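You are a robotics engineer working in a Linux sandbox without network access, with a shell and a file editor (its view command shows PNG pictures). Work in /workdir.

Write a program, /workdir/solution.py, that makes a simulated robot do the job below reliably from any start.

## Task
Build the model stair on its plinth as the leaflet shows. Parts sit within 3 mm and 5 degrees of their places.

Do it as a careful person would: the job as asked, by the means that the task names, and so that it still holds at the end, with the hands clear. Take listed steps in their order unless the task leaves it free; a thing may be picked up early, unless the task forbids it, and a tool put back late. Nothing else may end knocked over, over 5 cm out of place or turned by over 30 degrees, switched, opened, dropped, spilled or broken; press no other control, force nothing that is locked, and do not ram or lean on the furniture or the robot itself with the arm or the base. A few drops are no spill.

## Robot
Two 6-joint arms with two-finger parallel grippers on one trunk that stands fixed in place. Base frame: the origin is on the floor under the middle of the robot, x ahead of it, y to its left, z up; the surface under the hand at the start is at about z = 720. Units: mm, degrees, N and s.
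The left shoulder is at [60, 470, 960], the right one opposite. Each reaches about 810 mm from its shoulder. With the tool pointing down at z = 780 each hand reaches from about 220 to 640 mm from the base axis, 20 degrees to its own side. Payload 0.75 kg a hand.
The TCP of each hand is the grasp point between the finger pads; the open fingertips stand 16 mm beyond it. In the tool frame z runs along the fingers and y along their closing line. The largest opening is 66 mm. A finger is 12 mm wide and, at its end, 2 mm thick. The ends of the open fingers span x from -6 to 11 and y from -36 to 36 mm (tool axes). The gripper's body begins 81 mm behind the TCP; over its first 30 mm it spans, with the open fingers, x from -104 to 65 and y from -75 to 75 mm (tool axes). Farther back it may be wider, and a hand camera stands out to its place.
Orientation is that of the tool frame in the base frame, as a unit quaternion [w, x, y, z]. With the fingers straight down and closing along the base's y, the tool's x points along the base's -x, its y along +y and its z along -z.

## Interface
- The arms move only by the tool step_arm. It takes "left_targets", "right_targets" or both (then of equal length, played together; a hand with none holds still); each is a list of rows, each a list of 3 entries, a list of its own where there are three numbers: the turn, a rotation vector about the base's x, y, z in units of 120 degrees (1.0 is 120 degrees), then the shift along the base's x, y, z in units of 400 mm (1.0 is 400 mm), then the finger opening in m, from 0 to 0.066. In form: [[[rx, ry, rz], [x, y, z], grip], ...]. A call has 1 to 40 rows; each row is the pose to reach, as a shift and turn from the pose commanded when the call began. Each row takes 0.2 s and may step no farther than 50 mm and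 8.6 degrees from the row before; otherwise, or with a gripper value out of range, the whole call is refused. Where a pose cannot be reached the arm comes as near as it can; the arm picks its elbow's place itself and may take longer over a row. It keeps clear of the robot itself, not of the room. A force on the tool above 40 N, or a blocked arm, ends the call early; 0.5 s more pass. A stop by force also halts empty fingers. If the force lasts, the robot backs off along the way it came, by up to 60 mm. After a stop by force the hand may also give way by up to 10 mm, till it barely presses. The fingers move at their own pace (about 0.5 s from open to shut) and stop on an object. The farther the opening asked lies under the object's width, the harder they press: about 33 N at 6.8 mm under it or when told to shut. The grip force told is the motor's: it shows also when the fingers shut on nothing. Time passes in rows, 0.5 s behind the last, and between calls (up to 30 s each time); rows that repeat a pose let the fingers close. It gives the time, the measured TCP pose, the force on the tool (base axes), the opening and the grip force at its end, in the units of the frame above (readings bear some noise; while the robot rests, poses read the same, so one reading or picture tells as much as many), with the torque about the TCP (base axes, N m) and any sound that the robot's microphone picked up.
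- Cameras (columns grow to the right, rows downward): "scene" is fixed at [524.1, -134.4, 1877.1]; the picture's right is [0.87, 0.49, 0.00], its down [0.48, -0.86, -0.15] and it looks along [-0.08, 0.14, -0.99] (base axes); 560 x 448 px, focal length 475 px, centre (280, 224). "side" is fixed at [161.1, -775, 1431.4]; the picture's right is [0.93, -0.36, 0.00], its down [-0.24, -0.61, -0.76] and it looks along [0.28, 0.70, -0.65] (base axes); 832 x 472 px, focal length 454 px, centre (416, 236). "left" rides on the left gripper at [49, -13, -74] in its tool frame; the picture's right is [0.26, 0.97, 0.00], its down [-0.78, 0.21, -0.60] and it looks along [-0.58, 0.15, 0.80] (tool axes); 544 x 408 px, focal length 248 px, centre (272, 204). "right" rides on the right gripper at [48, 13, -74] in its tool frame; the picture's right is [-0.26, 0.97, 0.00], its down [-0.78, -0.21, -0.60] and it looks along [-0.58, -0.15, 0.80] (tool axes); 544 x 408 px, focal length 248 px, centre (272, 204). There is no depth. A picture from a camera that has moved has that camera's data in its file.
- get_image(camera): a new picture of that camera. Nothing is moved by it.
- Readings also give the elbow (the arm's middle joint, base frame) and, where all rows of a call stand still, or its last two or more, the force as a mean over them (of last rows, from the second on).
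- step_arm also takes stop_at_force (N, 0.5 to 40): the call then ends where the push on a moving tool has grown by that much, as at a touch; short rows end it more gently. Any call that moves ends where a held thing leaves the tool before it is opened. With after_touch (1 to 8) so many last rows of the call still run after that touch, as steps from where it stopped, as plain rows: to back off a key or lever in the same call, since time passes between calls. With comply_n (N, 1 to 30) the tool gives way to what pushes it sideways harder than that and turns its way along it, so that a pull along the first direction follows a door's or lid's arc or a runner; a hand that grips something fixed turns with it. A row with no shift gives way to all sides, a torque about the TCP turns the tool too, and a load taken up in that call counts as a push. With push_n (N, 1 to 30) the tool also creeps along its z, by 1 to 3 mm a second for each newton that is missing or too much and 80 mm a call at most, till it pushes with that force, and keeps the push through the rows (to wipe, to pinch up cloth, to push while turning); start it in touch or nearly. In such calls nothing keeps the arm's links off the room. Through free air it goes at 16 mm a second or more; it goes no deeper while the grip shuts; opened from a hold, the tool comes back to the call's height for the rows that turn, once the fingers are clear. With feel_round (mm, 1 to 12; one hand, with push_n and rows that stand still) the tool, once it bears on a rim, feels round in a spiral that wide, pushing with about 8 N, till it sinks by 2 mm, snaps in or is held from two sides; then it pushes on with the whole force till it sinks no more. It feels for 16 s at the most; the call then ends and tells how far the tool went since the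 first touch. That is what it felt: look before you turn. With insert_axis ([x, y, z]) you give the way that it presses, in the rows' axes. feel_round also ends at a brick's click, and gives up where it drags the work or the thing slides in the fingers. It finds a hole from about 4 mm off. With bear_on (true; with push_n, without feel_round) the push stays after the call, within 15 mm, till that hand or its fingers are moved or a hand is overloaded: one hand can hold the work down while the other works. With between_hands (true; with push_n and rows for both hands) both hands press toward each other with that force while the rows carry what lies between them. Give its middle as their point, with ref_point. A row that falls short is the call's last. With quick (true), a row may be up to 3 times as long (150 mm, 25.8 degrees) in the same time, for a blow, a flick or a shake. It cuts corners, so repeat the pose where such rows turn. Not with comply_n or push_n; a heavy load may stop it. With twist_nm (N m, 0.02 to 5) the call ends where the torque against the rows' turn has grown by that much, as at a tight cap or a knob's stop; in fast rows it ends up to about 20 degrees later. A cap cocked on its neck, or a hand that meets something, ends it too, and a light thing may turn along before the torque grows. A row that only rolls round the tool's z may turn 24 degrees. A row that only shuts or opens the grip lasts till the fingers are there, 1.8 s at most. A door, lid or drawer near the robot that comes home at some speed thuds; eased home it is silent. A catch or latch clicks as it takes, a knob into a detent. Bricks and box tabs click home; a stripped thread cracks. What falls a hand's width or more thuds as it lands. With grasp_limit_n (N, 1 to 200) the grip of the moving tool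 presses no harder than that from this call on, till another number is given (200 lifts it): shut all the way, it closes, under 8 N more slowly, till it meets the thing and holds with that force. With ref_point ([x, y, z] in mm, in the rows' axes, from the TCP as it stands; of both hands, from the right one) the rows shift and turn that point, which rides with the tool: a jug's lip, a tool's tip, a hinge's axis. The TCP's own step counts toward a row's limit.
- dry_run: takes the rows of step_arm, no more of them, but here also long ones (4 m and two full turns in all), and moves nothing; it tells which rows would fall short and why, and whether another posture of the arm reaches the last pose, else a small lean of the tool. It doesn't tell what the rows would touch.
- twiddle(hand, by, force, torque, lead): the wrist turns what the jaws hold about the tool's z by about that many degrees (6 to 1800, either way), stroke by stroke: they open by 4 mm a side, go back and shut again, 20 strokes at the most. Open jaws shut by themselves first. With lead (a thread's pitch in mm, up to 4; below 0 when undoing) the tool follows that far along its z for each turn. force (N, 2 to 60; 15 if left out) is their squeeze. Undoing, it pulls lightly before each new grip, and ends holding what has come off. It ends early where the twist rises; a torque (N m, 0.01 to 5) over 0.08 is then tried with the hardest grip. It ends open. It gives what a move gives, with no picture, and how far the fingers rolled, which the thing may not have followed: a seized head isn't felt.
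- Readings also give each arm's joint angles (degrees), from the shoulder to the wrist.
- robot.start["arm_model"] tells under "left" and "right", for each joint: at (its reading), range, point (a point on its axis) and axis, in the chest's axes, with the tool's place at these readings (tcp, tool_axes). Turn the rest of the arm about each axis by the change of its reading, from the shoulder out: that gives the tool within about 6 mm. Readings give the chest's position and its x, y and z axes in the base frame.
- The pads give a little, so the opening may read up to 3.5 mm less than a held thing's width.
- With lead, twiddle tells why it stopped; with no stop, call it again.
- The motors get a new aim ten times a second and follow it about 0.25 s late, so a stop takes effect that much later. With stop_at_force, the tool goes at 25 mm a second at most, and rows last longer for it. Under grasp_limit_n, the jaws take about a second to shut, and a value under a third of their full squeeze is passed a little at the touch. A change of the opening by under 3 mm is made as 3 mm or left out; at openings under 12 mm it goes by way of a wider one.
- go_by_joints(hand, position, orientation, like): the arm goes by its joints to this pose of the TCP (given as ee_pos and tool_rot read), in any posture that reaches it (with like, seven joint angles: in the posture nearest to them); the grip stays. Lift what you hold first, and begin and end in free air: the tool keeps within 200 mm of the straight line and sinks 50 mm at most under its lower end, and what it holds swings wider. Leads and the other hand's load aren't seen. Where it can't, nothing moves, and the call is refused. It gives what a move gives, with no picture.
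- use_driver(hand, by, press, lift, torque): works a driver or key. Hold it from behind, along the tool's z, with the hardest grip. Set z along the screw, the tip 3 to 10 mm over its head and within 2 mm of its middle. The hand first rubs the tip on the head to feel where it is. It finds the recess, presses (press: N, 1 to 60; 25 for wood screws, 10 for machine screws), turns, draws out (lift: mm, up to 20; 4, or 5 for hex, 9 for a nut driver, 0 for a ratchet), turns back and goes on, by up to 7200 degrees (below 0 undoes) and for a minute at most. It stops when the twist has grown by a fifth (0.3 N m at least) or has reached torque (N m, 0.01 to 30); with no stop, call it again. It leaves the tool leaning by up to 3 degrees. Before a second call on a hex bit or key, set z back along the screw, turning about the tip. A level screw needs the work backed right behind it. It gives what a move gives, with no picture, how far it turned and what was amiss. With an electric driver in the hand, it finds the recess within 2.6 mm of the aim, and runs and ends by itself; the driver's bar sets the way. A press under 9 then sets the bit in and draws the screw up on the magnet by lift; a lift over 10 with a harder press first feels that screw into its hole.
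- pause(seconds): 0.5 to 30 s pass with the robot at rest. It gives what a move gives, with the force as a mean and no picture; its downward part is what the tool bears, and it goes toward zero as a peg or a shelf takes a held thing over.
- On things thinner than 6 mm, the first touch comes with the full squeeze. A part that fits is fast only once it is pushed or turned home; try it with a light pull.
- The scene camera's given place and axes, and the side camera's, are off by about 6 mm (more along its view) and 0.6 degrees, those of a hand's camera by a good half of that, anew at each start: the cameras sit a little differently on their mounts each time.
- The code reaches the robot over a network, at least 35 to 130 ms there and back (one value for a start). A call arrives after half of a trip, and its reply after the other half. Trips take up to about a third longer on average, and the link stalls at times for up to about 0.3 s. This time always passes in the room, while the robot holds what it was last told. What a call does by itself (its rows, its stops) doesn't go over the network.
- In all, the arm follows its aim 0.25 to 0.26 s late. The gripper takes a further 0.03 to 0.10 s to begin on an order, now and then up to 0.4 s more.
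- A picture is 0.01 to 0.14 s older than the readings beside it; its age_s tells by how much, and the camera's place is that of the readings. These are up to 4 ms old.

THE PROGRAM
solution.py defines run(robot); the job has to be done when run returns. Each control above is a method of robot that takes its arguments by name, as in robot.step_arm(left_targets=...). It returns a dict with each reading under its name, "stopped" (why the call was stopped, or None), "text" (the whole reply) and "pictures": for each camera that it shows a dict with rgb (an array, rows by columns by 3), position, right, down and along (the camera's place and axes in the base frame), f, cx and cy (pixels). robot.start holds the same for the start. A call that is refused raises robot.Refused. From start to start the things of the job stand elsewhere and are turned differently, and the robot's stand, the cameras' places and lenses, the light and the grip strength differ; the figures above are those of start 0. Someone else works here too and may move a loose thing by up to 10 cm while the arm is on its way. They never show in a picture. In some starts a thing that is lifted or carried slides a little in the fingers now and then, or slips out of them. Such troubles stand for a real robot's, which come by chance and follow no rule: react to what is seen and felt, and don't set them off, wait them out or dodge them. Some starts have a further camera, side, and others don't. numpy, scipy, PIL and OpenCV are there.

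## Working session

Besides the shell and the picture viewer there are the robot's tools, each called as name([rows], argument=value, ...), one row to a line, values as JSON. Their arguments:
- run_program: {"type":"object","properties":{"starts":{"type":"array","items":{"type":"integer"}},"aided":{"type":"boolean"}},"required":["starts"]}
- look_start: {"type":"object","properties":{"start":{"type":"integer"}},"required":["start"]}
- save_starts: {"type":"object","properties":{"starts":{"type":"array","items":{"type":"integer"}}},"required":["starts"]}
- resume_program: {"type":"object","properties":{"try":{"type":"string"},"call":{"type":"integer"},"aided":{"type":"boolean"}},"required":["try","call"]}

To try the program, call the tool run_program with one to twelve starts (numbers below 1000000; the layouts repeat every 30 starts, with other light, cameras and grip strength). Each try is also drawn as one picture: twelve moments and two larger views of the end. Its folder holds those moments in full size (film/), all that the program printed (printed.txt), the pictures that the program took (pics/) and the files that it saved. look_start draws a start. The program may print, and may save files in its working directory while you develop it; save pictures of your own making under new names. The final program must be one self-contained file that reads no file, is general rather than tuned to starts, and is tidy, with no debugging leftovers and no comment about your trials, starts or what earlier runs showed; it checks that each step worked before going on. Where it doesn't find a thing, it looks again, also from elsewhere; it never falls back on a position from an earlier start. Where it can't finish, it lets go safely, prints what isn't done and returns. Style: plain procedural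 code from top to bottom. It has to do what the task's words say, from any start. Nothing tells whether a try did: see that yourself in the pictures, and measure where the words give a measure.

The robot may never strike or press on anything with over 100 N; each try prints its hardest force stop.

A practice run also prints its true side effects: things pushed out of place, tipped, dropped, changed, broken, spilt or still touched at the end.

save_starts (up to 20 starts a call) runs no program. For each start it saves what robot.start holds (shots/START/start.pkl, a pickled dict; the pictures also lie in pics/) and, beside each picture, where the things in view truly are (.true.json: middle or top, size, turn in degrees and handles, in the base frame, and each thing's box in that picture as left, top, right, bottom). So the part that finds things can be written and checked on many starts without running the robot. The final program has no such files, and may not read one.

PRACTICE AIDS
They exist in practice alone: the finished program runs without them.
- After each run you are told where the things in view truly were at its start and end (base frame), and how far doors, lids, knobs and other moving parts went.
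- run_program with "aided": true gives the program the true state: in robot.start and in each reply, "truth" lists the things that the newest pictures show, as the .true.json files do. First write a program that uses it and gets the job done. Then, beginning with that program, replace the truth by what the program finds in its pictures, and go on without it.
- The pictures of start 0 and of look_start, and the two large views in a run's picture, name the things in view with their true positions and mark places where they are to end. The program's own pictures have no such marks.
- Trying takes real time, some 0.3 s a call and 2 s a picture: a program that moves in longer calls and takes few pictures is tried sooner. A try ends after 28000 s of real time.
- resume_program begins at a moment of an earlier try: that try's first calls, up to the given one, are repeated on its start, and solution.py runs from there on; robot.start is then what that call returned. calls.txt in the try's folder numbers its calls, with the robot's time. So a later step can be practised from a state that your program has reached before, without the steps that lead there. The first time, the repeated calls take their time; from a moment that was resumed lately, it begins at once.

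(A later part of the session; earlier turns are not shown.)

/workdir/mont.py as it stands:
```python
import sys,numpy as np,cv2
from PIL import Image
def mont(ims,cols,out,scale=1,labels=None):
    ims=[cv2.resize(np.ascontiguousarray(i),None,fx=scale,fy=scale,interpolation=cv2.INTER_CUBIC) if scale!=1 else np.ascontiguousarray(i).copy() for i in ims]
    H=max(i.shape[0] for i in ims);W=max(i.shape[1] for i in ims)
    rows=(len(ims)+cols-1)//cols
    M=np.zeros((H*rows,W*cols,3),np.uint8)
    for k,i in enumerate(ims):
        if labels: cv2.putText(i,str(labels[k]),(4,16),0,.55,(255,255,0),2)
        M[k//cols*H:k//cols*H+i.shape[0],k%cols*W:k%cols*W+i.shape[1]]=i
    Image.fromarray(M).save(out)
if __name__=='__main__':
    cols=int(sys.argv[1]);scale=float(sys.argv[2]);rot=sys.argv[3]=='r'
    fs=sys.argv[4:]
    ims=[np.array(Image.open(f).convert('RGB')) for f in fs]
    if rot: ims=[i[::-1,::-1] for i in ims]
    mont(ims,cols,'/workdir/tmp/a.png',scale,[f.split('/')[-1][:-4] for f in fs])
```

```bash
cd /workdir && sed -n 1270,1645p solution.py
```

```text
    arm, T = view['arm'], np.eye(4) if part is None else motion(errors[..., PART], about_of(part)) @ part['T']
    if part is not None and part['holder']:
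        holder = world['arms'][part['holder']]
        T = tool_at(holder, holder['q'], errors[..., holder['span']]) @ T
    return view['T'] @ inverse(tool_at(arm, arm['q'], errors[..., arm['span']]) @ arm['mount']) @ T


def spread_in(world, view, part, pivot):
    """How the errors move the part or the bench about pivot in a view, and the covariance of that motion."""
    errors = world['errors']
    slopes = gap(shown_by(world, view, part, errors + 0.01 * np.eye(54)), shown_by(world, view, part, errors), pivot).T / 0.01
    return slopes, slopes @ world['doubt'] @ slopes.T + FIT_FLOOR


def correct(world, edges, part, pose):
    """Corrects all beliefs by edges that were drawn for the part, or else the bench, at a pose that nearly fits their view."""
    view, errors, pivot = edges['view'], world['errors'], edges['points'].mean(0)
    slopes, spread = spread_in(world, view, part, pivot)
    mean = gap(shown_by(world, view, part, errors), pose, pivot)
    x, left, match = settle([edges], pivot, spread, widths=(1.3, 0.8), mean=mean)
    if match < FAIR:
        return
    gain, fitted, e = world['doubt'] @ slopes.T @ np.linalg.inv(spread), motion(x, pivot) @ pose, errors
    for _ in range(3):
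        e = errors + gain @ (gap(fitted, shown_by(world, view, part, e), pivot) + slopes @ (e - errors))
    errors[:] = e
    world['doubt'] -= gain @ (spread - left) @ gain.T
    world['doubt'] = (world['doubt'] + world['doubt'].T) / 2
    if part is not None:
        part['T'] = motion(errors[PART], about_of(part)) @ part['T']
        errors[PART] = 0


def locate(world, views, part=None, enough=GOOD):
    """Fits the part, or else the standing things, to the hands' views and corrects all beliefs.

    Where they don't match well enough it searches more widely. Gives how well they match, or None if they should not show."""
    for view in views:
        view['T'] = tool(view['arm']) @ view['arm']['mount']
    sets = edge_sets(world, views, part)
    if not sets:
        return None
    pivot, doubt, best = np.vstack([edges['points'] for edges in sets]).mean(0), world['doubt'], None
    for wider, enough in ((0, enough), (1, FAIR + 0.1), (7, 0))[:2 if part is None else 3]:
        world['doubt'] = doubt + wider * (ASTRAY if part is None else SLID if part['holder'] else SHIFTED)
        spread = np.mean([spread_in(world, edges['view'], part, pivot)[1] for edges in sets], 0)
        M = motion(seek(sets, pivot, spread)[0], pivot)
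        moved = edge_sets(world, [edges['view'] for edges in sets], part, M)
        match = settle(moved, pivot, spread, widths=(1.3, 0.8))[2] if moved else 0
        if best is None or match > max(best[0] + 0.07, FAIR):
            best = match, M, moved, world['doubt']
        if best[0] > enough:
            break
    match, M, moved, world['doubt'] = best
    pose = M if part is None else M @ pose_of(world, part)
    for edges in moved:
        correct(world, edges, part, pose)
    return match


def lengthwise_fit(world, views, part, axis):
    """A score for how a long held part fits views at its believed place along axis; its ends and steps count the most."""
    sets, pivot = edge_sets(world, views, part), carry(tool(world['arms'][part['holder']]), PINCH)
    if not sets or depth_in(part['kind']['form'], carry(inverse(part['T']), [PINCH])) < -6:
        return -np.inf
    along = np.r_[pose_of(world, part)[:3, :3] @ axis, 0, 0, 0]
    x, _, match = seek(sets, pivot, variances(2.5, 2.5, 2.5, 1.5, 1.5, 1.5) - 5 * np.outer(along, along))
    ends = [some(edges, np.abs(edges['tangents'] @ along[:3]) < 0.99) for edges in sets]
    ends, spread = [edges for edges in ends if len(edges['points'])], 4 * (FIT_FLOOR + np.outer(along, along))
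    weight = sum(np.where(edges['sure'], 1, 0.125).sum() for edges in ends)
    return 30 * match + (weight * (settle(ends, pivot, spread, x, mean=x)[2] - 0.35) if ends else 0)


def slid_along(world, views, part):
    """Moves a long held part along itself to where it fits views best; tells whether it had slid so."""
    axis, scores = np.eye(3)[part['kind']['extent'].argmax()], []
    slides = np.r_[0, -60:0:6, 6:61:6]
    trials = part['T'] @ frame(np.outer(slides, axis))
    for slide, T in zip(slides, trials):
        part['T'] = T
        scores.append(lengthwise_fit(world, views, part, axis) - (3 + abs(slide) / 8 if slide else 0))
        if scores[0] > 23:
            break
    part['T'] = trials[np.argmax(scores)]
    return np.argmax(scores) > 0


def look(world, arms, part=None, enough=GOOD):
    """Takes a picture with each of the arms and finds in them the standing things, then the part; gives the last match."""
    views = [hand_view(world, arm) for arm in arms]
    matches = [locate(world, [view], None, enough) for view in views]
    if part is None:
        return matches[0]
    match, extent = locate(world, views, part, enough), part['kind']['extent']
    if part['holder'] and len(views) > 1 and extent.max() > 4 * np.median(extent) and slid_along(world, views, part):
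        world['doubt'] += SLID / 2
        match = locate(world, views, part)
    return match


def amiss(world, view, part):
    """Whether a view should show the part well where it is believed to be, but does not."""
    edges, spread = edges_in(world, view, part), variances(0.5, 0.5, 0.5, 0.3, 0.3, 0.3)
    return edges['weight'].sum() > 25 and settle([edges], edges['points'].mean(0), spread, widths=(1.3, 0.8))[2] < 0.3


def splay_of(world, views):
    """By how many degrees views show the two strings to lean away from each other."""
    spread, angles = variances(0.3, 0.3, 0.4, 0.2, 2, 0.2), []
    for view in views:
        pairs = [(edge_sets(world, [view], string), string['place'][:3, 3]) for string in world['parts'][:2]]
        if all(sets for sets, _ in pairs):
            angles += list(np.diff([seek(sets, foot, spread)[0][4] for sets, foot in pairs]))
    return np.mean(angles) if angles else 0


def lean_under(world, arm, cap):
    """The shift that an arm's camera shows of the top of a cap's post, which has play in its socket."""
    top, posts = cap['place'][:3, 3], [part for part in world['parts'] if part['name'].endswith('post')]
    post = min(posts, key=lambda post: abs(post['place'][1, 3] - top[1]))
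    foot, sets = post['place'][:3, 3], edge_sets(world, [steady_view(world, arm)], post)
    x = seek(sets, foot, variances(0.3, 0.3, 0.2, 1.2, 0.6, 0.5))[0] if sets else np.zeros(6)
    return frame((carry(motion(x, foot), top) - top) * (1, 1, 0))


def telling(world, arm, part, pivot):
    """The information that the arm's picture would give on the part's shift and turn about pivot, relative to the stair."""
    view = dict(LENS, T=tool(arm) @ arm['mount'], arm=arm)
    spread = FIT_FLOOR
    for edges, known in ((edges_in(world, view, part), variances(50, 50, 50, 50, 50, 50)),
                         (edges_in(world, view), variances(0.6, 0.6, 0.6, 0.2, 0.2, 0.2))):
        slopes = slopes_of(view, edges['points'], edges['across'], pivot)[edges['sure']]
        spread = spread + np.linalg.inv(np.linalg.inv(known) + slopes.T @ slopes / 6)
    return np.linalg.inv(spread)


def watch_post(world, part, pose, last):
    """Joint angles from which the free hand best sees the held part at pose, on its way to last; the best first."""
    arm, kind = world['arms'][part['holder']], part['kind']
    watcher, grasp = other_arm(world, arm), inverse(part['T'])
    there = dict(arm, q=joints_for(arm, pose @ grasp))
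    leaving = [joints_for(arm, last @ grasp @ frame(-back * EZ)) for back in (0, BACK_OFF[-1])]
    swept = [body for q in leaving for body in arm_bodies(dict(arm, q=q))]
    feet = carry(pose, kind['feet'])
    points = np.vstack([carry(pose, kind['skin'][::len(kind['skin']) // 24])] + [feet] * 4)
    span, pivot = size(np.ptp(points, axis=0)), feet.mean(0)
    posts = viewpoints(world, watcher, points, (100 + span / 4, 300 + span / 4), part, (), swept)[:14]
    known = np.linalg.inv(variances(3, 3, 3, 3, 3, 3))
    known += telling(dict(world, arms={arm['name']: there, watcher['name']: watcher}), there, part, pivot) / 4
    levers = np.vstack([np.c_[np.eye(3), np.radians(np.cross(foot - pivot, np.eye(3)))] for foot in feet])
    blurs = []
    for q in posts:
        eye = dict(watcher, q=q, width=WIDEST)
        total = known + telling(dict(world, arms={arm['name']: there, watcher['name']: eye}), eye, part, pivot)
        blurs.append(np.sqrt(np.trace(levers @ np.linalg.inv(total) @ levers.T) / len(feet)))
    return [posts[k] for k in np.argsort(blurs + 0.01 * np.arange(len(posts)))]


def fit_mount(start, arm):
    """Finds how a camera sits on its hand from the outline of the fingers in its picture."""
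    view = view_of(start['pictures'][arm['name']], arm['mount'])
    edges = sight(view, [(BLADES[side], frame(side * arm['width'] / 2 * EY)) for side in (1, -1)], [])
    edges, pivot = some(edges, edges['sure'] & (edges['points'][:, 2] > -31)), arm['mount'][:3, 3]
    x, _, match = seek([edges], pivot, variances(4, 4, 4, 0.3, 0.3, 0.3), grid((12, 1.5), (9, 1.5), (12, 1.5), 0, 0, 0))
    if match > 0.4:
        arm['mount'] = inverse(motion(x, pivot)) @ arm['mount']


def scene_view(world):
    picture = world['robot'].get_image(camera='scene')['pictures']['scene']
    return view_of(picture, world.get('scene', camera_of(picture)))


def fit_bench(world):
    """Finds the plinth and the racks in the scene camera's picture, and sets the bench frame by them."""
    view = scene_view(world)
    camera, base = view['T'], frame((-520, 0, -720))
    racked = [(part['kind']['form'], part['T']) for part in world['parts'] if part['racked']]
    for spread, trials in ((variances(60, 60, 6, 0.4, 0.4, 2), grid((200, 8), (240, 8), 0, 0, 0, (4, 4))),
                           (variances(4, 4, 6, 0.4, 0.4, 1), None)):
        edges = sight(dict(view, T=base @ camera), world['fixed'], racked)
        x, _, match = seek([edges], np.zeros(3), spread, trials)
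        base = inverse(motion(x)) @ base
    world['scene'] = base @ camera
    origin = inverse(base)[:3, 3]
    world['base'] = spin(EZ, turn_of(base)[2]) @ frame((-origin[0], -origin[1], -origin[2]))
    for name, arm in world['arms'].items():
        arm['base'] = world['base'] @ frame(SHOULDERS[name])
    world['furniture'] = [(BENCH_TOP, np.eye(4)), (STAND, world['base'])]
    return match > 0.2


def fit_leaflet(world, view):
    """Finds the leaflet, which stands behind the plinth, by its outline."""
    guess = frame((150, 220, 0))
    edges = sight(view, [(LEAFLET, guess)], [])
    edges = some(edges, carry(inverse(guess), edges['points']) @ (260, 0, -150) < 100)
    x = seek([edges], guess[:3, 3], variances(50, 90, 2, 0.3, 0.3, 10), grid((100, 8), (220, 8), 0, 0, 0, (28, 4)))[0]
    world['furniture'].append((LEAFLET, motion(x, guess[:3, 3]) @ guess))


# ---------------------------------------------------------------- recognising a loose part

def traced(world, view, part, near=None):
    """The view with maps of the part's colour, of that colour where nothing known would give it, and of the known depth.

    Its blob is points behind that unexplained colour; near is (point, distance) and confines the rays to them."""
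    width, height = view['extent']
    pixels = np.stack(np.meshgrid(np.arange(0.5, width, 2), np.arange(0.5, height, 2)), -1)
    rays, eye = rays_of(view, pixels.reshape(-1, 2)), view['T'][:3, 3]
    arms = [body for arm in world['arms'].values() for body in arm_bodies(arm)[:2 if arm is view.get('arm') else 5]]
    reach, stuff, _ = cast(things(world, part) + arms, eye, rays)
    ground = eye + rays * reach[:, None]
    stuff[(inland(ground) < 2) | (ground[:, 0] > 340)] = BLACK
    stuff, reach = (cv2.resize(a.reshape(pixels.shape[:2]).astype(np.float32), (width, height), interpolation=cv2.INTER_NEAREST)
                    for a in (stuff, reach))
    rgb = cv2.GaussianBlur(view['rgb'].astype(np.float32), (0, 0), 0.7)
    if (stuff == BENCH).mean() > 0.05:
        rgb *= np.array([127, 126, 123]) / np.median(rgb[stuff == BENCH], axis=0)
    bright, yellow = rgb.mean(2), (rgb[..., 1] - rgb[..., 2]) / (rgb.mean(2) + 10)
    if part['kind']['stuff'] == OAK:
        like = np.clip((yellow - 0.2) / 0.12, 0, 1)
    else:
        like = np.clip((bright - 140) / 35, 0, 1) * (np.abs(yellow) < 0.1)
    new = like * (1 - cv2.dilate(np.isin(stuff, (part['kind']['stuff'], BLACK, PAPER)).astype(np.uint8), np.ones((5, 5))))
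    weights = new[::2, ::2].ravel() ** 2 * (1 if near is None else size(np.cross(unit(rays), near[0] - eye)) < near[1])
    blob = CHANCE.choice(ground, 6000, p=weights / weights.sum()) if weights.sum() > 2 else None
    return dict(view, colour=0.3 * like + 0.7 * new, new=new, reach=reach, blob=blob)


def coloured(view, points):
    """For each set of points how far the view has the part's colour there; hidden points count for little."""
    pixels, depth = project(view, points)
    return np.where(depth > sampled(view['reach'], pixels) + 3, 0.2, sampled(view['colour'], pixels)).mean(1)


def draped(world, part, T):
    """The pose in which the part would come to rest on what lies under it, if let down from above T."""
    kind = part['kind']
    middle, reach = carry(T, kind['middle']), size(kind['extent']) / 2 + 4
    plan_view = np.stack(np.meshgrid(*[np.arange(-reach, reach, 2)] * 2, indexing='ij'), -1)
    rays = np.c_[plan_view.reshape(-1, 2), np.full(plan_view.size // 2, -1e5)]
    heights = 1e5 * (1 - cast(things(world, part), middle * (1, 1, 0) + 1e5 * EZ, rays)[0]).reshape(plan_view.shape[:2])
    tilts = grid(0, 0, 0, (45, 3), (45, 3), 0)
    poses = motion(tilts, middle) @ T
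    points = carry(poses, kind['skin'])
    cells = np.clip(np.round((points - middle + reach)[..., :2] / 2).astype(int), 0, len(heights) - 1)
    lifts, best = (np.maximum(heights, 0)[cells[..., 0], cells[..., 1]] - points[..., 2]).max(1), len(tilts) // 2
    for _ in range(15):
        best = np.where(size(tilts - tilts[best]) < 7, lifts + 0.04 * size(tilts), np.inf).argmin()
    return frame(lifts[best] * EZ) @ poses[best]


def resting_guesses(world, view, part, count):
    """Poses in which the part, lying in one of its usual ways, would explain the blob of a view."""
    kind, eye, found = part['kind'], view['T'][:3, 3], []
    square = np.clip(1.5 * carry(spin(EZ, np.arange(0, 360, 15)), EX), -1, 1)
    for rest in part['rests']:
        points, corners = carry(rest, kind['inner']), carry(rest, kind['form']['corners'])
        around = (corners.max(0) + corners.min(0) + square * (np.ptp(corners, axis=0) + 12)) / 2
        poses = frame(view['blob']) @ spin(EZ, CHANCE.uniform(0, 360, 6000)) @ frame(-CHANCE.choice(points, 6000) * (1, 1, 0))
        for step in (4, 2, 0):
            places = carry(poses, points)
            scores = coloured(view, places) - sampled(view['new'], project(view, carry(poses, around))[0]).mean(1) / 2
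            best = distinct_best(scores, places[:, :12], 0.13 * size(kind['extent']), 20 if step else count)
            scores, poses = scores[best], poses[best]
            if step:
                jitter = motion(CHANCE.normal(size=(60, 6)) * step * (1, 1, 0, 0, 0, 1))
                poses = np.vstack([poses, (poses[:, None] @ jitter).reshape(-1, 4, 4)])
        poses = poses[scores > 0.18]
        for T in np.vstack([poses, poses[:count // 3 + 1] @ spin(EZ, 180)]) @ rest:
            seen_at = carry(T, kind['middle'])
            along = (carry(draped(world, part, T), kind['middle'])[2] - eye[2]) / (seen_at[2] - eye[2])
            found.append(draped(world, part, frame((seen_at - eye) * (along - 1)) @ T))
    return found


def covered(view, form, poses):
    """For each pose the share of the view's blob that the box round a shape would hide."""
    eye = view['T'][:3, 3]
    origins, rays = carry(inverse(poses), eye)[:, None], (view['blob'][:50] - eye) @ poses[:, :3, :3] + 1e-9
    a, b = (form['low'] - 1 - origins) / rays, (form['high'] + 1 - origins) / rays
    return (np.minimum(a, b).max(2) < np.maximum(a, b).min(2)).mean(1)


def leaning_guesses(views, kind):
    """Poses, however the part be turned, in which it would explain the blobs of several views."""
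    seeds = np.vstack([view['blob'] for view in views])
    levers = size(np.cross(kind['inner'] - kind['middle'], np.eye(3)[:, None])).mean(1)
    toward = unit(np.vstack([view['T'][:3, 3] - view['blob'] for view in views]))
    seeds = seeds + toward * CHANCE.uniform(0, 1, (len(seeds), 1)) ** 2 * size(kind['extent'])
    poses = frame(seeds, any_turns(len(seeds))) @ frame(-CHANCE.choice(kind['inner'], len(seeds)))
    for step in (0.07, 0.05, 0.035, 0.025, 0.015, 0.01, 0):
        places = carry(poses, kind['inner'])
        sunk = (places[..., 2] < 0).mean(1)
        scores = sum(coloured(view, places) + covered(view, kind['form'], poses) - sunk for view in views)
        poses = poses[distinct_best(scores, places[:, :12], 0.1 * size(kind['extent']), 30 if step else 6)]
        if step:
            jitter = CHANCE.normal(size=(70, 6)) * step * size(kind['extent']) * np.r_[1, 1, 1, np.degrees(1 / levers)]
            poses = np.vstack([poses, (poses[:, None] @ motion(jitter / 2, kind['middle'])).reshape(-1, 4, 4)])
    return list(poses) + list(poses[0] @ motion(180 * np.eye(6)[3:], kind['middle']))


def fit_ends(world, views, part, T):
    """Slides the handrail along its length until its two ends, which differ, fit views best; gives the pose and their match."""
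    pivot = T[:3, 3]
    for trials in (np.outer(np.arange(-30, 30), np.r_[T[:3, 1], 0, 0, 0]), np.zeros((1, 6))):
        part['T'], ends = T, []
        for edges in [edges_in(world, view, part) for view in views]:
            along = carry(inverse(T), edges['points'])[:, 1] - part['kind']['middle'][1]
            ends += [some(edges, edges['sure'] & (side * along > 105)) for side in (1, -1)]
        ends = [end for end in ends if len(end['points']) > 5]
        if not ends:
            return T, 0
        start = trials[sum(scan(end, pivot, trials, 1.2) for end in ends).argmax()]
        x, _, match = settle(ends, pivot, variances(1, 1, 0.7, 0.3, 0.3, 0.3), start, mean=start)
        T = motion(x, pivot) @ T
    return T, match * min(0.5 + len(ends) / 4, 1)


def unlike(kind, A, B):
    """Whether a part at pose A sticks out well beyond where it would be at pose B."""
    return depth_in(kind['form'], carry(inverse(B) @ A, kind['skin'])).min() < -4


def own_colour(view, kind, T):
    """How far a view has a part's colour where it would show at pose T; white tells only on upturned faces."""
    points, eye = carry(T, kind['inner']), view['T'][:3, 3]
    weights = (kind['stuff'] == OAK) + (cast([(kind['form'], T)], eye, points - eye)[2][:, 2] > 0.5) + 0.02
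    return np.average(coloured(view, points[:, None]), weights=weights)


def judged(world, views, part, T):
    """Fits the part to views from the pose T; gives a score and the fitted pose."""
    kind, ends, total, share = part['kind'], 0.75, 0, 0
    tilt = min(0.5 + 0.3 * np.degrees(np.arccos(min(1, (part['rests'][:, 2, :3] @ T[2, :3]).max()))), 8)
    for spread in (variances(5, 5, 1 + tilt / 2, tilt, tilt, max(12 if size(kind['extent']) < 70 else 3, tilt)),
                   variances(1.5, 1.5, 1, tilt, tilt, max(2, tilt))):
        part['T'], pivot = T, carry(T, kind['middle'])
        sets = [edges for edges in (edges_in(world, view, part) for view in views) if len(edges['points']) > 5]
        if not sets:
            return 0, T
        x = seek(sets, pivot, spread)[0]
        T = motion(x, pivot) @ T
    for edges in sets:
        y, _, match = settle([edges], pivot, variances(0.7, 0.7, 0.7, 0.2, 0.2, 0.2), x, (1.3, 0.8), x)
        match *= np.where(edges['sure'], 1, edges['weight'] / 2).sum() / edges['weight'].sum()
        if edges['rim'].any() and 'arm' in edges['view']:
            match *= 0.6 + 0.6 * settle([some(edges, edges['rim'])], pivot, FIT_FLOOR, y, (0.8,), y)[2]
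        total, share = total + match * len(edges['points']) ** 0.5, share + len(edges['points']) ** 0.5
    if part['name'] == 'handrail':
        T, ends = fit_ends(world, views, part, T)
    colour = np.mean([own_colour(view, kind, T) for view in views])
    bodies, skin, homes = things(world, part), carry(T, kind['skin']), part['racks'] + [part['place']]
    housed = np.any([depth_in(kind['form'], carry(inverse(home), skin)) > -4 for home in homes], 0)
    adrift = not housed.all() and (room(skin[None], 0, bodies)[0] > 5 or room(skin[None, ~housed], 0, bodies)[0] < -5)
    buried = (room(carry(T, kind['inner'])[:, None], 0, bodies, 1) < -0.3).mean() > 0.5
    return total / share * (0.25 + ends) * colour ** (1 / len(views)) / (1 + adrift + 4 * buried), T


def candidates(world, views, part, guesses=(), count=5):
    """Poses in which the part may lie in one or two traced views, the best first, each with its score."""
    kept, marked, guesses = part['T'], [view for view in views if view['blob'] is not None], list(guesses)
    if len(part['rests']) > 1:
        guesses += part['racks'] + [part['place']]
    if marked and marked[-1] is views[-1]:
        guesses += resting_guesses(world, views[-1], part, count if len(part['rests']) < 3 else 2)
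    results = [judged(world, views, part, T) for T in guesses]
    if len(marked) > 1 and max([0] + [score for score, _ in results]) < GOOD:
        results += [judged(world, views, part, T) for T in leaning_guesses(marked, part['kind'])]
    part['T'] = kept
    return sorted(results, key=lambda entry: -entry[0])


# ---------------------------------------------------------------- handling the parts
```

run_program(starts=[222,223,224,225,226,227,228,229,230,231,232,233], aided=false)

```text
start 222: the program ran to its end; ended at 1702 s after 890 calls; force stops 0; side effects: none; picture: runs/062_start222/film.png
truly, at the start (base frame, mm): plain string middle [565.0, -310.0, 790.0], turned -90.0 degrees; bored string middle [625.0, -310.0, 790.0], turned -90.0 degrees; riser middle [565.0, 322.0, 739.0], turned -90.0 degrees; tread middle [417.0, 396.0, 732.0], turned -91.0 degrees; spindle middle [455.0, -235.0, 786.0], turned -90.0 degrees; riser middle [565.0, 284.0, 739.0], turned -90.0 degrees; tread middle [404.0, 308.0, 732.0], turned -92.0 degrees; spindle middle [455.0, -275.0, 786.0], turned -90.0 degrees; riser middle [565.0, 246.0, 739.0], turned -90.0 degrees; tread middle [407.0, 214.0, 732.0], turned -94.0 degrees; spindle middle [455.0, -315.0, 786.0], turned -90.0 degrees; riser middle [565.0, 208.0, 739.0], turned -90.0 degrees; tread middle [402.0, 140.0, 732.0], turned -90.0 degrees; spindle middle [455.0, -355.0, 786.0], turned -90.0 degrees; handrail middle [435.0, -64.0, 728.0], turned -87.0 degrees; short newel post middle [407.0, -430.0, 804.0], turned -90.0 degrees
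truly, at the end (base frame, mm): plain string middle [523.0, -1.0, 797.0], turned -90.0 degrees; bored string middle [607.0, -1.0, 796.0], turned -90.0 degrees; riser middle [565.0, -51.0, 839.0], turned 90.0 degrees; tread middle [565.0, -21.0, 828.0], turned -90.0 degrees; spindle middle [607.0, 67.0, 814.0], turned 149.0 degrees; riser middle [565.0, -7.0, 809.0], turned -90.0 degrees; tread middle [565.0, -65.0, 858.0], turned -90.0 degrees; spindle middle [607.0, 23.0, 844.0], turned -50.0 degrees; riser middle [565.0, 37.0, 779.0], turned -90.0 degrees; tread middle [565.0, 24.0, 798.0], turned -90.0 degrees; spindle middle [607.0, -21.0, 874.0], turned 31.0 degrees; riser middle [565.0, 81.0, 749.0], turned -90.0 degrees; tread middle [565.0, 67.0, 768.0], turned -90.0 degrees; spindle middle [607.0, -65.0, 904.0], turned -150.0 degrees; handrail middle [607.0, 0.0, 923.0], turned -90.0 degrees; short newel post middle [607.0, 108.0, 804.0], turned -90.0 degrees
The stair is built.

start 223: the program ran to its end; ended at 1655 s after 906 calls; force stops 0; side effects: none; picture: runs/062_start223/film.png
truly, at the start (base frame, mm): plain string middle [465.0, -360.0, 790.0], turned -90.0 degrees; bored string middle [525.0, -360.0, 790.0], turned -90.0 degrees; riser middle [465.0, 272.0, 739.0], turned -90.0 degrees; tread middle [291.0, 334.0, 732.0], turned -87.0 degrees; spindle middle [355.0, -285.0, 786.0], turned -90.0 degrees; riser middle [465.0, 234.0, 739.0], turned -90.0 degrees; tread middle [294.0, 259.0, 732.0], turned -92.0 degrees; spindle middle [355.0, -325.0, 786.0], turned -90.0 degrees; riser middle [465.0, 196.0, 739.0], turned -90.0 degrees; tread middle [309.0, 175.0, 732.0], turned -89.0 degrees; spindle middle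 [355.0, -365.0, 786.0], turned -90.0 degrees; riser middle [465.0, 158.0, 739.0], turned -90.0 degrees; tread middle [313.0, 92.0, 732.0], turned -86.0 degrees; spindle middle [355.0, -405.0, 786.0], turned -90.0 degrees; handrail middle [255.0, -286.0, 728.0], turned -88.0 degrees; short newel post middle [307.0, -480.0, 804.0], turned -90.0 degrees
truly, at the end (base frame, mm): plain string middle [423.0, -51.0, 797.0], turned -90.0 degrees; bored string middle [507.0, -51.0, 796.0], turned -90.0 degrees; riser middle [465.0, -101.0, 839.0], turned 90.0 degrees; tread middle [466.0, -115.0, 858.0], turned -90.0 degrees; spindle middle [508.0, 17.0, 814.0], turned 29.0 degrees; riser middle [465.0, -57.0, 809.0], turned -90.0 degrees; tread middle [466.0, 17.0, 768.0], turned -90.0 degrees; spindle middle [507.0, -27.0, 844.0], turned 71.0 degrees; riser middle [465.0, -13.0, 779.0], turned -90.0 degrees; tread middle [466.0, -27.0, 798.0], turned -90.0 degrees; spindle middle [507.0, -71.0, 874.0], turned 10.0 degrees; riser middle [465.0, 31.0, 749.0], turned -90.0 degrees; tread middle [465.0, -71.0, 828.0], turned -90.0 degrees; spindle middle [507.0, -115.0, 904.0], turned 10.0 degrees; handrail middle [507.0, -49.0, 923.0], turned -90.0 degrees; short newel post middle [507.0, 58.0, 804.0], turned -90.0 degrees
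The stair is built.

start 224: the program ran to its end; ended at 1964 s after 1027 calls; force stops 0; side effects: none; picture: runs/062_start224/film.png
truly, at the start (base frame, mm): plain string middle [565.0, -260.0, 790.0], turned -90.0 degrees; bored string middle [625.0, -260.0, 790.0], turned -90.0 degrees; riser middle [565.0, 372.0, 739.0], turned -90.0 degrees; tread middle [399.0, 444.0, 732.0], turned -97.0 degrees; spindle middle [455.0, -185.0, 786.0], turned -90.0 degrees; riser middle [565.0, 334.0, 739.0], turned -90.0 degrees; tread middle [399.0, 348.0, 732.0], turned -90.0 degrees; spindle middle [455.0, -225.0, 786.0], turned -90.0 degrees; riser middle [565.0, 296.0, 739.0], turned -90.0 degrees; tread middle [406.0, 272.0, 732.0], turned -93.0 degrees; spindle middle [455.0, -265.0, 786.0], turned -90.0 degrees; riser middle [565.0, 258.0, 739.0], turned -90.0 degrees; tread middle [402.0, 191.0, 732.0], turned -90.0 degrees; spindle middle [455.0, -305.0, 786.0], turned -90.0 degrees; handrail middle [416.0, -7.0, 728.0], turned -98.0 degrees; short newel post middle [407.0, -380.0, 804.0], turned -90.0 degrees
truly, at the end (base frame, mm): plain string middle [523.0, 49.0, 796.0], turned -90.0 degrees; bored string middle [607.0, 49.0, 796.0], turned -90.0 degrees; riser middle [565.0, -1.0, 839.0], turned -90.0 degrees; tread middle [565.0, -15.0, 858.0], turned -90.0 degrees; spindle middle [607.0, 117.0, 814.0], turned 54.0 degrees; riser middle [565.0, 43.0, 809.0], turned -90.0 degrees; tread middle [565.0, 30.0, 828.0], turned -89.0 degrees; spindle middle [607.0, 74.0, 844.0], turned 50.0 degrees; riser middle [565.0, 87.0, 779.0], turned -90.0 degrees; tread middle [565.0, 73.0, 798.0], turned -90.0 degrees; spindle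 middle [607.0, 30.0, 874.0], turned -11.0 degrees; riser middle [565.0, 131.0, 749.0], turned -90.0 degrees; tread middle [566.0, 118.0, 768.0], turned -90.0 degrees; spindle middle [607.0, -14.0, 904.0], turned -11.0 degrees; handrail middle [607.0, 51.0, 923.0], turned -90.0 degrees; short newel post middle [607.0, 158.0, 804.0], turned 90.0 degrees
The stair is built.

start 225: the program ran to its end; ended at 1784 s after 877 calls; force stops 0; side effects: none; picture: runs/062_start225/film.png
truly, at the start (base frame, mm): plain string middle [465.0, -410.0, 790.0], turned -90.0 degrees; bored string middle [525.0, -410.0, 790.0], turned -90.0 degrees; riser middle [465.0, 222.0, 739.0], turned -90.0 degrees; tread middle [302.0, 292.0, 732.0], turned -90.0 degrees; spindle middle [355.0, -335.0, 786.0], turned -90.0 degrees; riser middle [465.0, 184.0, 739.0], turned -90.0 degrees; tread middle [307.0, 200.0, 732.0], turned -86.0 degrees; spindle middle [355.0, -375.0, 786.0], turned -90.0 degrees; riser middle [465.0, 146.0, 739.0], turned -90.0 degrees; tread middle [304.0, 116.0, 732.0], turned -86.0 degrees; spindle middle [355.0, -415.0, 786.0], turned -90.0 degrees; riser middle [465.0, 108.0, 739.0], turned -90.0 degrees; tread middle [302.0, 40.0, 732.0], turned -90.0 degrees; spindle middle [355.0, -455.0, 786.0], turned -90.0 degrees; handrail middle [345.0, -161.0, 728.0], turned -95.0 degrees; short newel post middle [307.0, -530.0, 804.0], turned -90.0 degrees
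truly, at the end (base frame, mm): plain string middle [423.0, -101.0, 796.0], turned -90.0 degrees; bored string middle [507.0, -101.0, 796.0], turned -90.0 degrees; riser middle [464.0, -151.0, 839.0], turned 90.0 degrees; tread middle [465.0, -165.0, 858.0], turned -90.0 degrees; spindle middle [507.0, -32.0, 814.0], turned 91.0 degrees; riser middle [465.0, -107.0, 809.0], turned 90.0 degrees; tread middle [465.0, -77.0, 798.0], turned -90.0 degrees; spindle middle [507.0, -77.0, 844.0], turned 91.0 degrees; riser middle [465.0, -63.0, 779.0], turned 90.0 degrees; tread middle [465.0, -32.0, 768.0], turned -90.0 degrees; spindle middle [507.0, -121.0, 874.0], turned 11.0 degrees; riser middle [465.0, -19.0, 749.0], turned -90.0 degrees; tread middle [465.0, -121.0, 828.0], turned -90.0 degrees; spindle middle [507.0, -165.0, 904.0], turned -8.0 degrees; handrail middle [507.0, -99.0, 923.0], turned -90.0 degrees; short newel post middle [507.0, 8.0, 804.0], turned -90.0 degrees
The stair is built.

start 226: the program ran to its end; ended at 1896 s after 1002 calls; force stops 0; side effects: none; picture: runs/062_start226/film.png
truly, at the start (base frame, mm): plain string middle [515.0, -360.0, 790.0], turned -90.0 degrees; bored string middle [575.0, -360.0, 790.0], turned -90.0 degrees; riser middle [515.0, 272.0, 739.0], turned -90.0 degrees; tread middle [355.0, 336.0, 732.0], turned -85.0 degrees; spindle middle [405.0, -285.0, 786.0], turned -90.0 degrees; riser middle [515.0, 234.0, 739.0], turned -90.0 degrees; tread middle [354.0, 252.0, 732.0], turned -81.0 degrees; spindle middle [405.0, -325.0, 786.0], turned -90.0 degrees; riser middle [515.0, 196.0, 739.0], turned -90.0 degrees; tread middle [345.0, 168.0, 732.0], turned -92.0 degrees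; spindle middle [405.0, -365.0, 786.0], turned -90.0 degrees; riser middle [515.0, 158.0, 739.0], turned -90.0 degrees; tread middle [352.0, 91.0, 732.0], turned -90.0 degrees; spindle middle [405.0, -405.0, 786.0], turned -90.0 degrees; handrail middle [404.0, -98.0, 728.0], turned -93.0 degrees; short newel post middle [357.0, -480.0, 804.0], turned -90.0 degrees
truly, at the end (base frame, mm): plain string middle [473.0, -51.0, 796.0], turned -90.0 degrees; bored string middle [557.0, -51.0, 796.0], turned -90.0 degrees; riser middle [515.0, -101.0, 839.0], turned 90.0 degrees; tread middle [515.0, 18.0, 768.0], turned -90.0 degrees; spindle middle [557.0, 18.0, 814.0], turned 8.0 degrees; riser middle [515.0, -57.0, 809.0], turned 90.0 degrees; tread middle [515.0, -71.0, 828.0], turned -90.0 degrees; spindle middle [557.0, -27.0, 844.0], turned 32.0 degrees; riser middle [515.0, -13.0, 779.0], turned -90.0 degrees; tread middle [515.0, -114.0, 858.0], turned -90.0 degrees; spindle middle [557.0, -70.0, 874.0], turned 32.0 degrees; riser middle [515.0, 31.0, 749.0], turned -90.0 degrees; tread middle [515.0, -27.0, 798.0], turned -90.0 degrees; spindle middle [557.0, -114.0, 904.0], turned 11.0 degrees; handrail middle [557.0, -49.0, 923.0], turned -90.0 degrees; short newel post middle [557.0, 58.0, 804.0], turned -90.0 degrees
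The stair is built.

start 227: the program ran to its end; ended at 2084 s after 1038 calls; force stops 0; side effects: none; picture: runs/062_start227/film.png
truly, at the start (base frame, mm): plain string middle [465.0, -260.0, 790.0], turned -90.0 degrees; bored string middle [525.0, -260.0, 790.0], turned -90.0 degrees; riser middle [465.0, 372.0, 739.0], turned -90.0 degrees; tread middle [301.0, 439.0, 732.0], turned -91.0 degrees; spindle middle [355.0, -185.0, 786.0], turned -90.0 degrees; riser middle [465.0, 334.0, 739.0], turned -90.0 degrees; tread middle [312.0, 358.0, 732.0], turned -85.0 degrees; spindle middle [355.0, -225.0, 786.0], turned -90.0 degrees; riser middle [465.0, 296.0, 739.0], turned -90.0 degrees; tread middle [305.0, 263.0, 732.0], turned -85.0 degrees; spindle middle [355.0, -265.0, 786.0], turned -90.0 degrees; riser middle [465.0, 258.0, 739.0], turned -90.0 degrees; tread middle [302.0, 190.0, 732.0], turned -90.0 degrees; spindle middle [355.0, -305.0, 786.0], turned -90.0 degrees; handrail middle [321.0, -19.0, 728.0], turned -87.0 degrees; short newel post middle [307.0, -380.0, 804.0], turned -90.0 degrees
truly, at the end (base frame, mm): plain string middle [423.0, 49.0, 797.0], turned -90.0 degrees; bored string middle [507.0, 49.0, 796.0], turned -90.0 degrees; riser middle [465.0, -1.0, 839.0], turned 90.0 degrees; tread middle [466.0, 117.0, 768.0], turned -90.0 degrees; spindle middle [507.0, 118.0, 814.0], turned -13.0 degrees; riser middle [465.0, 42.0, 809.0], turned -90.0 degrees; tread middle [465.0, -15.0, 858.0], turned -90.0 degrees; spindle middle [507.0, 74.0, 844.0], turned -70.0 degrees; riser middle [465.0, 87.0, 779.0], turned 90.0 degrees; tread middle [465.0, 73.0, 798.0], turned -90.0 degrees; spindle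 middle [507.0, 29.0, 874.0], turned 10.0 degrees; riser middle [465.0, 131.0, 749.0], turned -90.0 degrees; tread middle [465.0, 29.0, 828.0], turned -90.0 degrees; spindle middle [507.0, -14.0, 904.0], turned -169.0 degrees; handrail middle [507.0, 51.0, 923.0], turned -90.0 degrees; short newel post middle [507.0, 158.0, 804.0], turned -90.0 degrees
The stair is built.

start 228: the program ran to its end; ended at 1811 s after 991 calls; force stops 0; side effects: none; picture: runs/062_start228/film.png
truly, at the start (base frame, mm): plain string middle [565.0, -260.0, 790.0], turned -90.0 degrees; bored string middle [625.0, -260.0, 790.0], turned -90.0 degrees; riser middle [565.0, 372.0, 739.0], turned -90.0 degrees; tread middle [396.0, 427.0, 732.0], turned -89.0 degrees; spindle middle [455.0, -185.0, 786.0], turned -90.0 degrees; riser middle [565.0, 334.0, 739.0], turned -90.0 degrees; tread middle [391.0, 348.0, 732.0], turned -88.0 degrees; spindle middle [455.0, -225.0, 786.0], turned -90.0 degrees; riser middle [565.0, 296.0, 739.0], turned -90.0 degrees; tread middle [413.0, 264.0, 732.0], turned -91.0 degrees; spindle middle [455.0, -265.0, 786.0], turned -90.0 degrees; riser middle [565.0, 258.0, 739.0], turned -90.0 degrees; tread middle [402.0, 190.0, 732.0], turned -90.0 degrees; spindle middle [455.0, -305.0, 786.0], turned -90.0 degrees; handrail middle [574.0, -142.0, 728.0], turned -1.0 degrees; short newel post middle [407.0, -380.0, 804.0], turned -90.0 degrees
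truly, at the end (base frame, mm): plain string middle [523.0, 49.0, 797.0], turned -90.0 degrees; bored string middle [607.0, 49.0, 796.0], turned -90.0 degrees; riser middle [565.0, -1.0, 839.0], turned -90.0 degrees; tread middle [565.0, 29.0, 828.0], turned -90.0 degrees; spindle middle [607.0, 118.0, 814.0], turned 94.0 degrees; riser middle [565.0, 43.0, 809.0], turned -90.0 degrees; tread middle [565.0, -15.0, 858.0], turned -90.0 degrees; spindle middle [607.0, 73.0, 844.0], turned 31.0 degrees; riser middle [565.0, 87.0, 779.0], turned -90.0 degrees; tread middle [565.0, 73.0, 798.0], turned -89.0 degrees; spindle middle [607.0, 30.0, 874.0], turned -11.0 degrees; riser middle [565.0, 131.0, 749.0], turned -90.0 degrees; tread middle [565.0, 117.0, 768.0], turned -89.0 degrees; spindle middle [607.0, -14.0, 904.0], turned -11.0 degrees; handrail middle [607.0, 50.0, 923.0], turned -90.0 degrees; short newel post middle [607.0, 158.0, 804.0], turned 90.0 degrees
The stair is built.

start 229: the program ran to its end; ended at 2074 s after 1061 calls; force stops 1, the hardest at 53 N; side effects: none; picture: runs/062_start229/film.png
truly, at the start (base frame, mm): plain string middle [465.0, -210.0, 790.0], turned -90.0 degrees; bored string middle [525.0, -210.0, 790.0], turned -90.0 degrees; riser middle [465.0, 422.0, 739.0], turned -90.0 degrees; tread middle [315.0, 479.0, 732.0], turned -90.0 degrees; spindle middle [355.0, -135.0, 786.0], turned -90.0 degrees; riser middle [465.0, 384.0, 739.0], turned -90.0 degrees; tread middle [301.0, 405.0, 732.0], turned -89.0 degrees; spindle middle [355.0, -175.0, 786.0], turned -90.0 degrees; riser middle [465.0, 346.0, 739.0], turned -90.0 degrees; tread middle [312.0, 332.0, 732.0], turned -87.0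 degrees; spindle middle [355.0, -215.0, 786.0], turned -90.0 degrees; riser middle [465.0, 308.0, 739.0], turned -90.0 degrees; tread middle [302.0, 240.0, 732.0], turned -90.0 degrees; spindle middle [355.0, -255.0, 786.0], turned -90.0 degrees; handrail middle [340.0, 32.0, 728.0], turned 92.0 degrees; short newel post middle [307.0, -330.0, 804.0], turned -90.0 degrees
truly, at the end (base frame, mm): plain string middle [423.0, 99.0, 796.0], turned -90.0 degrees; bored string middle [507.0, 99.0, 796.0], turned -90.0 degrees; riser middle [465.0, 49.0, 839.0], turned -90.0 degrees; tread middle [466.0, 79.0, 828.0], turned -90.0 degrees; spindle middle [507.0, 167.0, 814.0], turned 5.0 degrees; riser middle [465.0, 93.0, 809.0], turned -90.0 degrees; tread middle [466.0, 36.0, 858.0], turned -90.0 degrees; spindle middle [507.0, 123.0, 844.0], turned -9.0 degrees; riser middle [465.0, 137.0, 779.0], turned -90.0 degrees; tread middle [466.0, 123.0, 798.0], turned -90.0 degrees; spindle middle [507.0, 79.0, 874.0], turned 10.0 degrees; riser middle [465.0, 181.0, 749.0], turned -90.0 degrees; tread middle [466.0, 167.0, 768.0], turned -91.0 degrees; spindle middle [507.0, 35.0, 904.0], turned 150.0 degrees; handrail middle [507.0, 101.0, 923.0], turned -90.0 degrees; short newel post middle [507.0, 208.0, 804.0], turned -90.0 degrees
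The stair is built.

start 230: the program ran to its end; ended at 1632 s after 837 calls; force stops 0; side effects: none; picture: runs/062_start230/film.png
truly, at the start (base frame, mm): plain string middle [465.0, -310.0, 790.0], turned -90.0 degrees; bored string middle [525.0, -310.0, 790.0], turned -90.0 degrees; riser middle [465.0, 322.0, 739.0], turned -90.0 degrees; tread middle [311.0, 388.0, 732.0], turned -90.0 degrees; spindle middle [355.0, -235.0, 786.0], turned -90.0 degrees; riser middle [465.0, 284.0, 739.0], turned -90.0 degrees; tread middle [302.0, 308.0, 732.0], turned -90.0 degrees; spindle middle [355.0, -275.0, 786.0], turned -90.0 degrees; riser middle [465.0, 246.0, 739.0], turned -90.0 degrees; tread middle [309.0, 224.0, 732.0], turned -102.0 degrees; spindle middle [355.0, -315.0, 786.0], turned -90.0 degrees; riser middle [465.0, 208.0, 739.0], turned -90.0 degrees; tread middle [291.0, 139.0, 732.0], turned -93.0 degrees; spindle middle [355.0, -355.0, 786.0], turned -90.0 degrees; handrail middle [366.0, -59.0, 728.0], turned -91.0 degrees; short newel post middle [307.0, -430.0, 804.0], turned -90.0 degrees
truly, at the end (base frame, mm): plain string middle [423.0, -1.0, 796.0], turned -90.0 degrees; bored string middle [507.0, -1.0, 796.0], turned -90.0 degrees; riser middle [465.0, -51.0, 839.0], turned -90.0 degrees; tread middle [465.0, 67.0, 768.0], turned -90.0 degrees; spindle middle [507.0, 67.0, 814.0], turned -50.0 degrees; riser middle [465.0, -7.0, 809.0], turned -90.0 degrees; tread middle [466.0, 23.0, 798.0], turned -90.0 degrees; spindle middle [507.0, 23.0, 844.0], turned 50.0 degrees; riser middle [466.0, 37.0, 779.0], turned 90.0 degrees; tread middle [465.0, -21.0, 828.0], turned -90.0 degrees; spindle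 middle [507.0, -20.0, 874.0], turned 11.0 degrees; riser middle [465.0, 81.0, 749.0], turned 90.0 degrees; tread middle [465.0, -65.0, 858.0], turned -90.0 degrees; spindle middle [507.0, -64.0, 904.0], turned -10.0 degrees; handrail middle [507.0, 1.0, 923.0], turned -90.0 degrees; short newel post middle [507.0, 108.0, 804.0], turned -90.0 degrees
The stair is built.

start 231: the program ran to its end; ended at 2325 s after 1333 calls; force stops 0; side effects: none; picture: runs/062_start231/film.png
truly, at the start (base frame, mm): plain string middle [465.0, -210.0, 790.0], turned -90.0 degrees; bored string middle [525.0, -210.0, 790.0], turned -90.0 degrees; riser middle [465.0, 422.0, 739.0], turned -90.0 degrees; tread middle [289.0, 494.0, 732.0], turned -92.0 degrees; spindle middle [355.0, -135.0, 786.0], turned -90.0 degrees; riser middle [465.0, 384.0, 739.0], turned -90.0 degrees; tread middle [299.0, 416.0, 732.0], turned -84.0 degrees; spindle middle [355.0, -175.0, 786.0], turned -90.0 degrees; riser middle [465.0, 346.0, 739.0], turned -90.0 degrees; tread middle [305.0, 325.0, 732.0], turned -88.0 degrees; spindle middle [355.0, -215.0, 786.0], turned -90.0 degrees; riser middle [465.0, 308.0, 739.0], turned -90.0 degrees; tread middle [303.0, 247.0, 732.0], turned -83.0 degrees; spindle middle [355.0, -255.0, 786.0], turned -90.0 degrees; handrail middle [362.0, 34.0, 728.0], turned -88.0 degrees; short newel post middle [307.0, -330.0, 804.0], turned -90.0 degrees
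truly, at the end (base frame, mm): plain string middle [423.0, 99.0, 796.0], turned -90.0 degrees; bored string middle [507.0, 99.0, 796.0], turned -90.0 degrees; riser middle [465.0, 49.0, 839.0], turned -90.0 degrees; tread middle [465.0, 35.0, 858.0], turned -91.0 degrees; spindle middle [507.0, 167.0, 814.0], turned 10.0 degrees; riser middle [465.0, 93.0, 809.0], turned -90.0 degrees; tread middle [466.0, 80.0, 828.0], turned -90.0 degrees; spindle middle [507.0, 123.0, 844.0], turned -50.0 degrees; riser middle [465.0, 137.0, 779.0], turned -90.0 degrees; tread middle [466.0, 167.0, 768.0], turned -90.0 degrees; spindle middle [507.0, 79.0, 874.0], turned 10.0 degrees; riser middle [465.0, 181.0, 749.0], turned -90.0 degrees; tread middle [466.0, 124.0, 798.0], turned -90.0 degrees; spindle middle [507.0, 35.0, 904.0], turned 148.0 degrees; handrail middle [507.0, 101.0, 923.0], turned -90.0 degrees; short newel post middle [507.0, 208.0, 804.0], turned -90.0 degrees
The stair is built.

start 232: the program ran to its end; ended at 1674 s after 896 calls; force stops 0; side effects: none; picture: runs/062_start232/film.png
truly, at the start (base frame, mm): plain string middle [515.0, -310.0, 790.0], turned -90.0 degrees; bored string middle [575.0, -310.0, 790.0], turned -90.0 degrees; riser middle [515.0, 322.0, 739.0], turned -90.0 degrees; tread middle [352.0, 392.0, 732.0], turned -90.0 degrees; spindle middle [405.0, -235.0, 786.0], turned -90.0 degrees; riser middle [515.0, 284.0, 739.0], turned -90.0 degrees; tread middle [346.0, 299.0, 732.0], turned -87.0 degrees; spindle middle [405.0, -275.0, 786.0], turned -90.0 degrees; riser middle [515.0, 246.0, 739.0], turned -90.0 degrees; tread middle [361.0, 217.0, 732.0], turned -85.0 degrees; spindle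 middle [405.0, -315.0, 786.0], turned -90.0 degrees; riser middle [515.0, 208.0, 739.0], turned -90.0 degrees; tread middle [366.0, 141.0, 732.0], turned -89.0 degrees; spindle middle [405.0, -355.0, 786.0], turned -90.0 degrees; handrail middle [389.0, -68.0, 728.0], turned 73.0 degrees; short newel post middle [357.0, -430.0, 804.0], turned -90.0 degrees
truly, at the end (base frame, mm): plain string middle [473.0, -1.0, 796.0], turned -90.0 degrees; bored string middle [557.0, -1.0, 796.0], turned -90.0 degrees; riser middle [515.0, -51.0, 839.0], turned 90.0 degrees; tread middle [515.0, -65.0, 858.0], turned -89.0 degrees; spindle middle [557.0, 68.0, 814.0], turned 8.0 degrees; riser middle [515.0, -7.0, 809.0], turned -90.0 degrees; tread middle [515.0, -20.0, 828.0], turned -90.0 degrees; spindle middle [557.0, 24.0, 844.0], turned 10.0 degrees; riser middle [515.0, 37.0, 779.0], turned -90.0 degrees; tread middle [516.0, 68.0, 768.0], turned -90.0 degrees; spindle middle [557.0, -20.0, 874.0], turned 10.0 degrees; riser middle [515.0, 81.0, 749.0], turned -90.0 degrees; tread middle [515.0, 24.0, 798.0], turned -89.0 degrees; spindle middle [557.0, -64.0, 904.0], turned -150.0 degrees; handrail middle [557.0, 1.0, 923.0], turned -90.0 degrees; short newel post middle [557.0, 108.0, 804.0], turned -89.0 degrees
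The stair is built.

start 233: the program ran to its end; ended at 1815 s after 940 calls; force stops 0; side effects: none; picture: runs/062_start233/film.png
truly, at the start (base frame, mm): plain string middle [515.0, -360.0, 790.0], turned -90.0 degrees; bored string middle [575.0, -360.0, 790.0], turned -90.0 degrees; riser middle [515.0, 272.0, 739.0], turned -90.0 degrees; tread middle [357.0, 337.0, 732.0], turned -90.0 degrees; spindle middle [405.0, -285.0, 786.0], turned -90.0 degrees; riser middle [515.0, 234.0, 739.0], turned -90.0 degrees; tread middle [362.0, 249.0, 732.0], turned -94.0 degrees; spindle middle [405.0, -325.0, 786.0], turned -90.0 degrees; riser middle [515.0, 196.0, 739.0], turned -90.0 degrees; tread middle [360.0, 161.0, 732.0], turned -88.0 degrees; spindle middle [405.0, -365.0, 786.0], turned -90.0 degrees; riser middle [515.0, 158.0, 739.0], turned -90.0 degrees; tread middle [352.0, 90.0, 732.0], turned -90.0 degrees; spindle middle [405.0, -405.0, 786.0], turned -90.0 degrees; handrail middle [309.0, -145.0, 728.0], turned 75.0 degrees; short newel post middle [357.0, -480.0, 804.0], turned -90.0 degrees
truly, at the end (base frame, mm): plain string middle [473.0, -51.0, 796.0], turned -90.0 degrees; bored string middle [557.0, -51.0, 796.0], turned -90.0 degrees; riser middle [515.0, -101.0, 839.0], turned 90.0 degrees; tread middle [516.0, -71.0, 828.0], turned -90.0 degrees; spindle middle [557.0, 17.0, 814.0], turned -70.0 degrees; riser middle [515.0, -57.0, 809.0], turned 90.0 degrees; tread middle [515.0, -26.0, 798.0], turned -90.0 degrees; spindle middle [557.0, -27.0, 844.0], turned 51.0 degrees; riser middle [515.0, -13.0, 779.0], turned -90.0 degrees; tread middle [515.0, 17.0, 768.0], turned -90.0 degrees;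 spindle middle [557.0, -71.0, 874.0], turned 31.0 degrees; riser middle [515.0, 31.0, 749.0], turned -90.0 degrees; tread middle [515.0, -115.0, 858.0], turned -91.0 degrees; spindle middle [557.0, -114.0, 904.0], turned 11.0 degrees; handrail middle [557.0, -49.0, 923.0], turned -90.0 degrees; short newel post middle [557.0, 58.0, 804.0], turned -90.0 degrees
The stair is built.
```

```bash
cd /workdir && cp solution.py old/v15_final.py && cat tmp/ends.py && OMP_NUM_THREADS=1 python3 tmp/ends.py 062; ls runs/062_start229 runs/062_start229/film; for s in runs/062_start*; do echo $s: $(cat $s/printed.txt); done; grep -n -i "stop\|force" runs/062_start229/calls.txt | head
```

```text
import sys,glob,os,json; sys.path.insert(0,'/workdir')
from mont import *
ims=[];lab=[]
for d in sorted(glob.glob('/workdir/runs/%s_*'%sys.argv[1])):
    f=sorted(glob.glob(d+'/film/*.png'))[-1];im=np.array(Image.open(f).convert('RGB'))
    ims.append(im);lab.append(d.split('_start')[1])
print(ims[0].shape)
mont([i[70:370,150:450] if i.shape[0]<500 else i[int(i.shape[0]*.15):int(i.shape[0]*.83),int(i.shape[1]*.27):int(i.shape[1]*.8)] for i in ims],4,'/workdir/tmp/a.png',1.5,lab)
ims=[]
for d in sorted(glob.glob('/workdir/runs/%s_*'%sys.argv[1])):
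    fs=sorted(glob.glob(d+'/pics/*_left.png')+glob.glob(d+'/pics/*_right.png'),key=lambda f:int(os.path.basename(f).split('_')[0]))[-2:]
    ims+=[np.array(Image.open(f).convert('RGB'))[::-1,::-1] for f in fs]
mont(ims,6,'/workdir/tmp/b.png',.6,[l for l in lab for _ in (0,1)])
(400, 640, 3)
runs/062_start229:
calls.txt
film
film.png
pics
printed.txt
solution.py

runs/062_start229/film:
00_0s.png
01_48s.png
02_105s.png
03_184s.png
04_309s.png
05_501s.png
06_775s.png
07_935s.png
08_1136s.png
09_1401s.png
10_1728s.png
11_2074s.png
runs/062_start222: The stair is built.
runs/062_start223: The stair is built.
runs/062_start224: The stair is built.
runs/062_start225: The stair is built.
runs/062_start226: The stair is built.
runs/062_start227: The stair is built.
runs/062_start228: The stair is built.
runs/062_start229: The stair is built.
runs/062_start230: The stair is built.
runs/062_start231: The stair is built.
runs/062_start232: The stair is built.
runs/062_start233: The stair is built.
```

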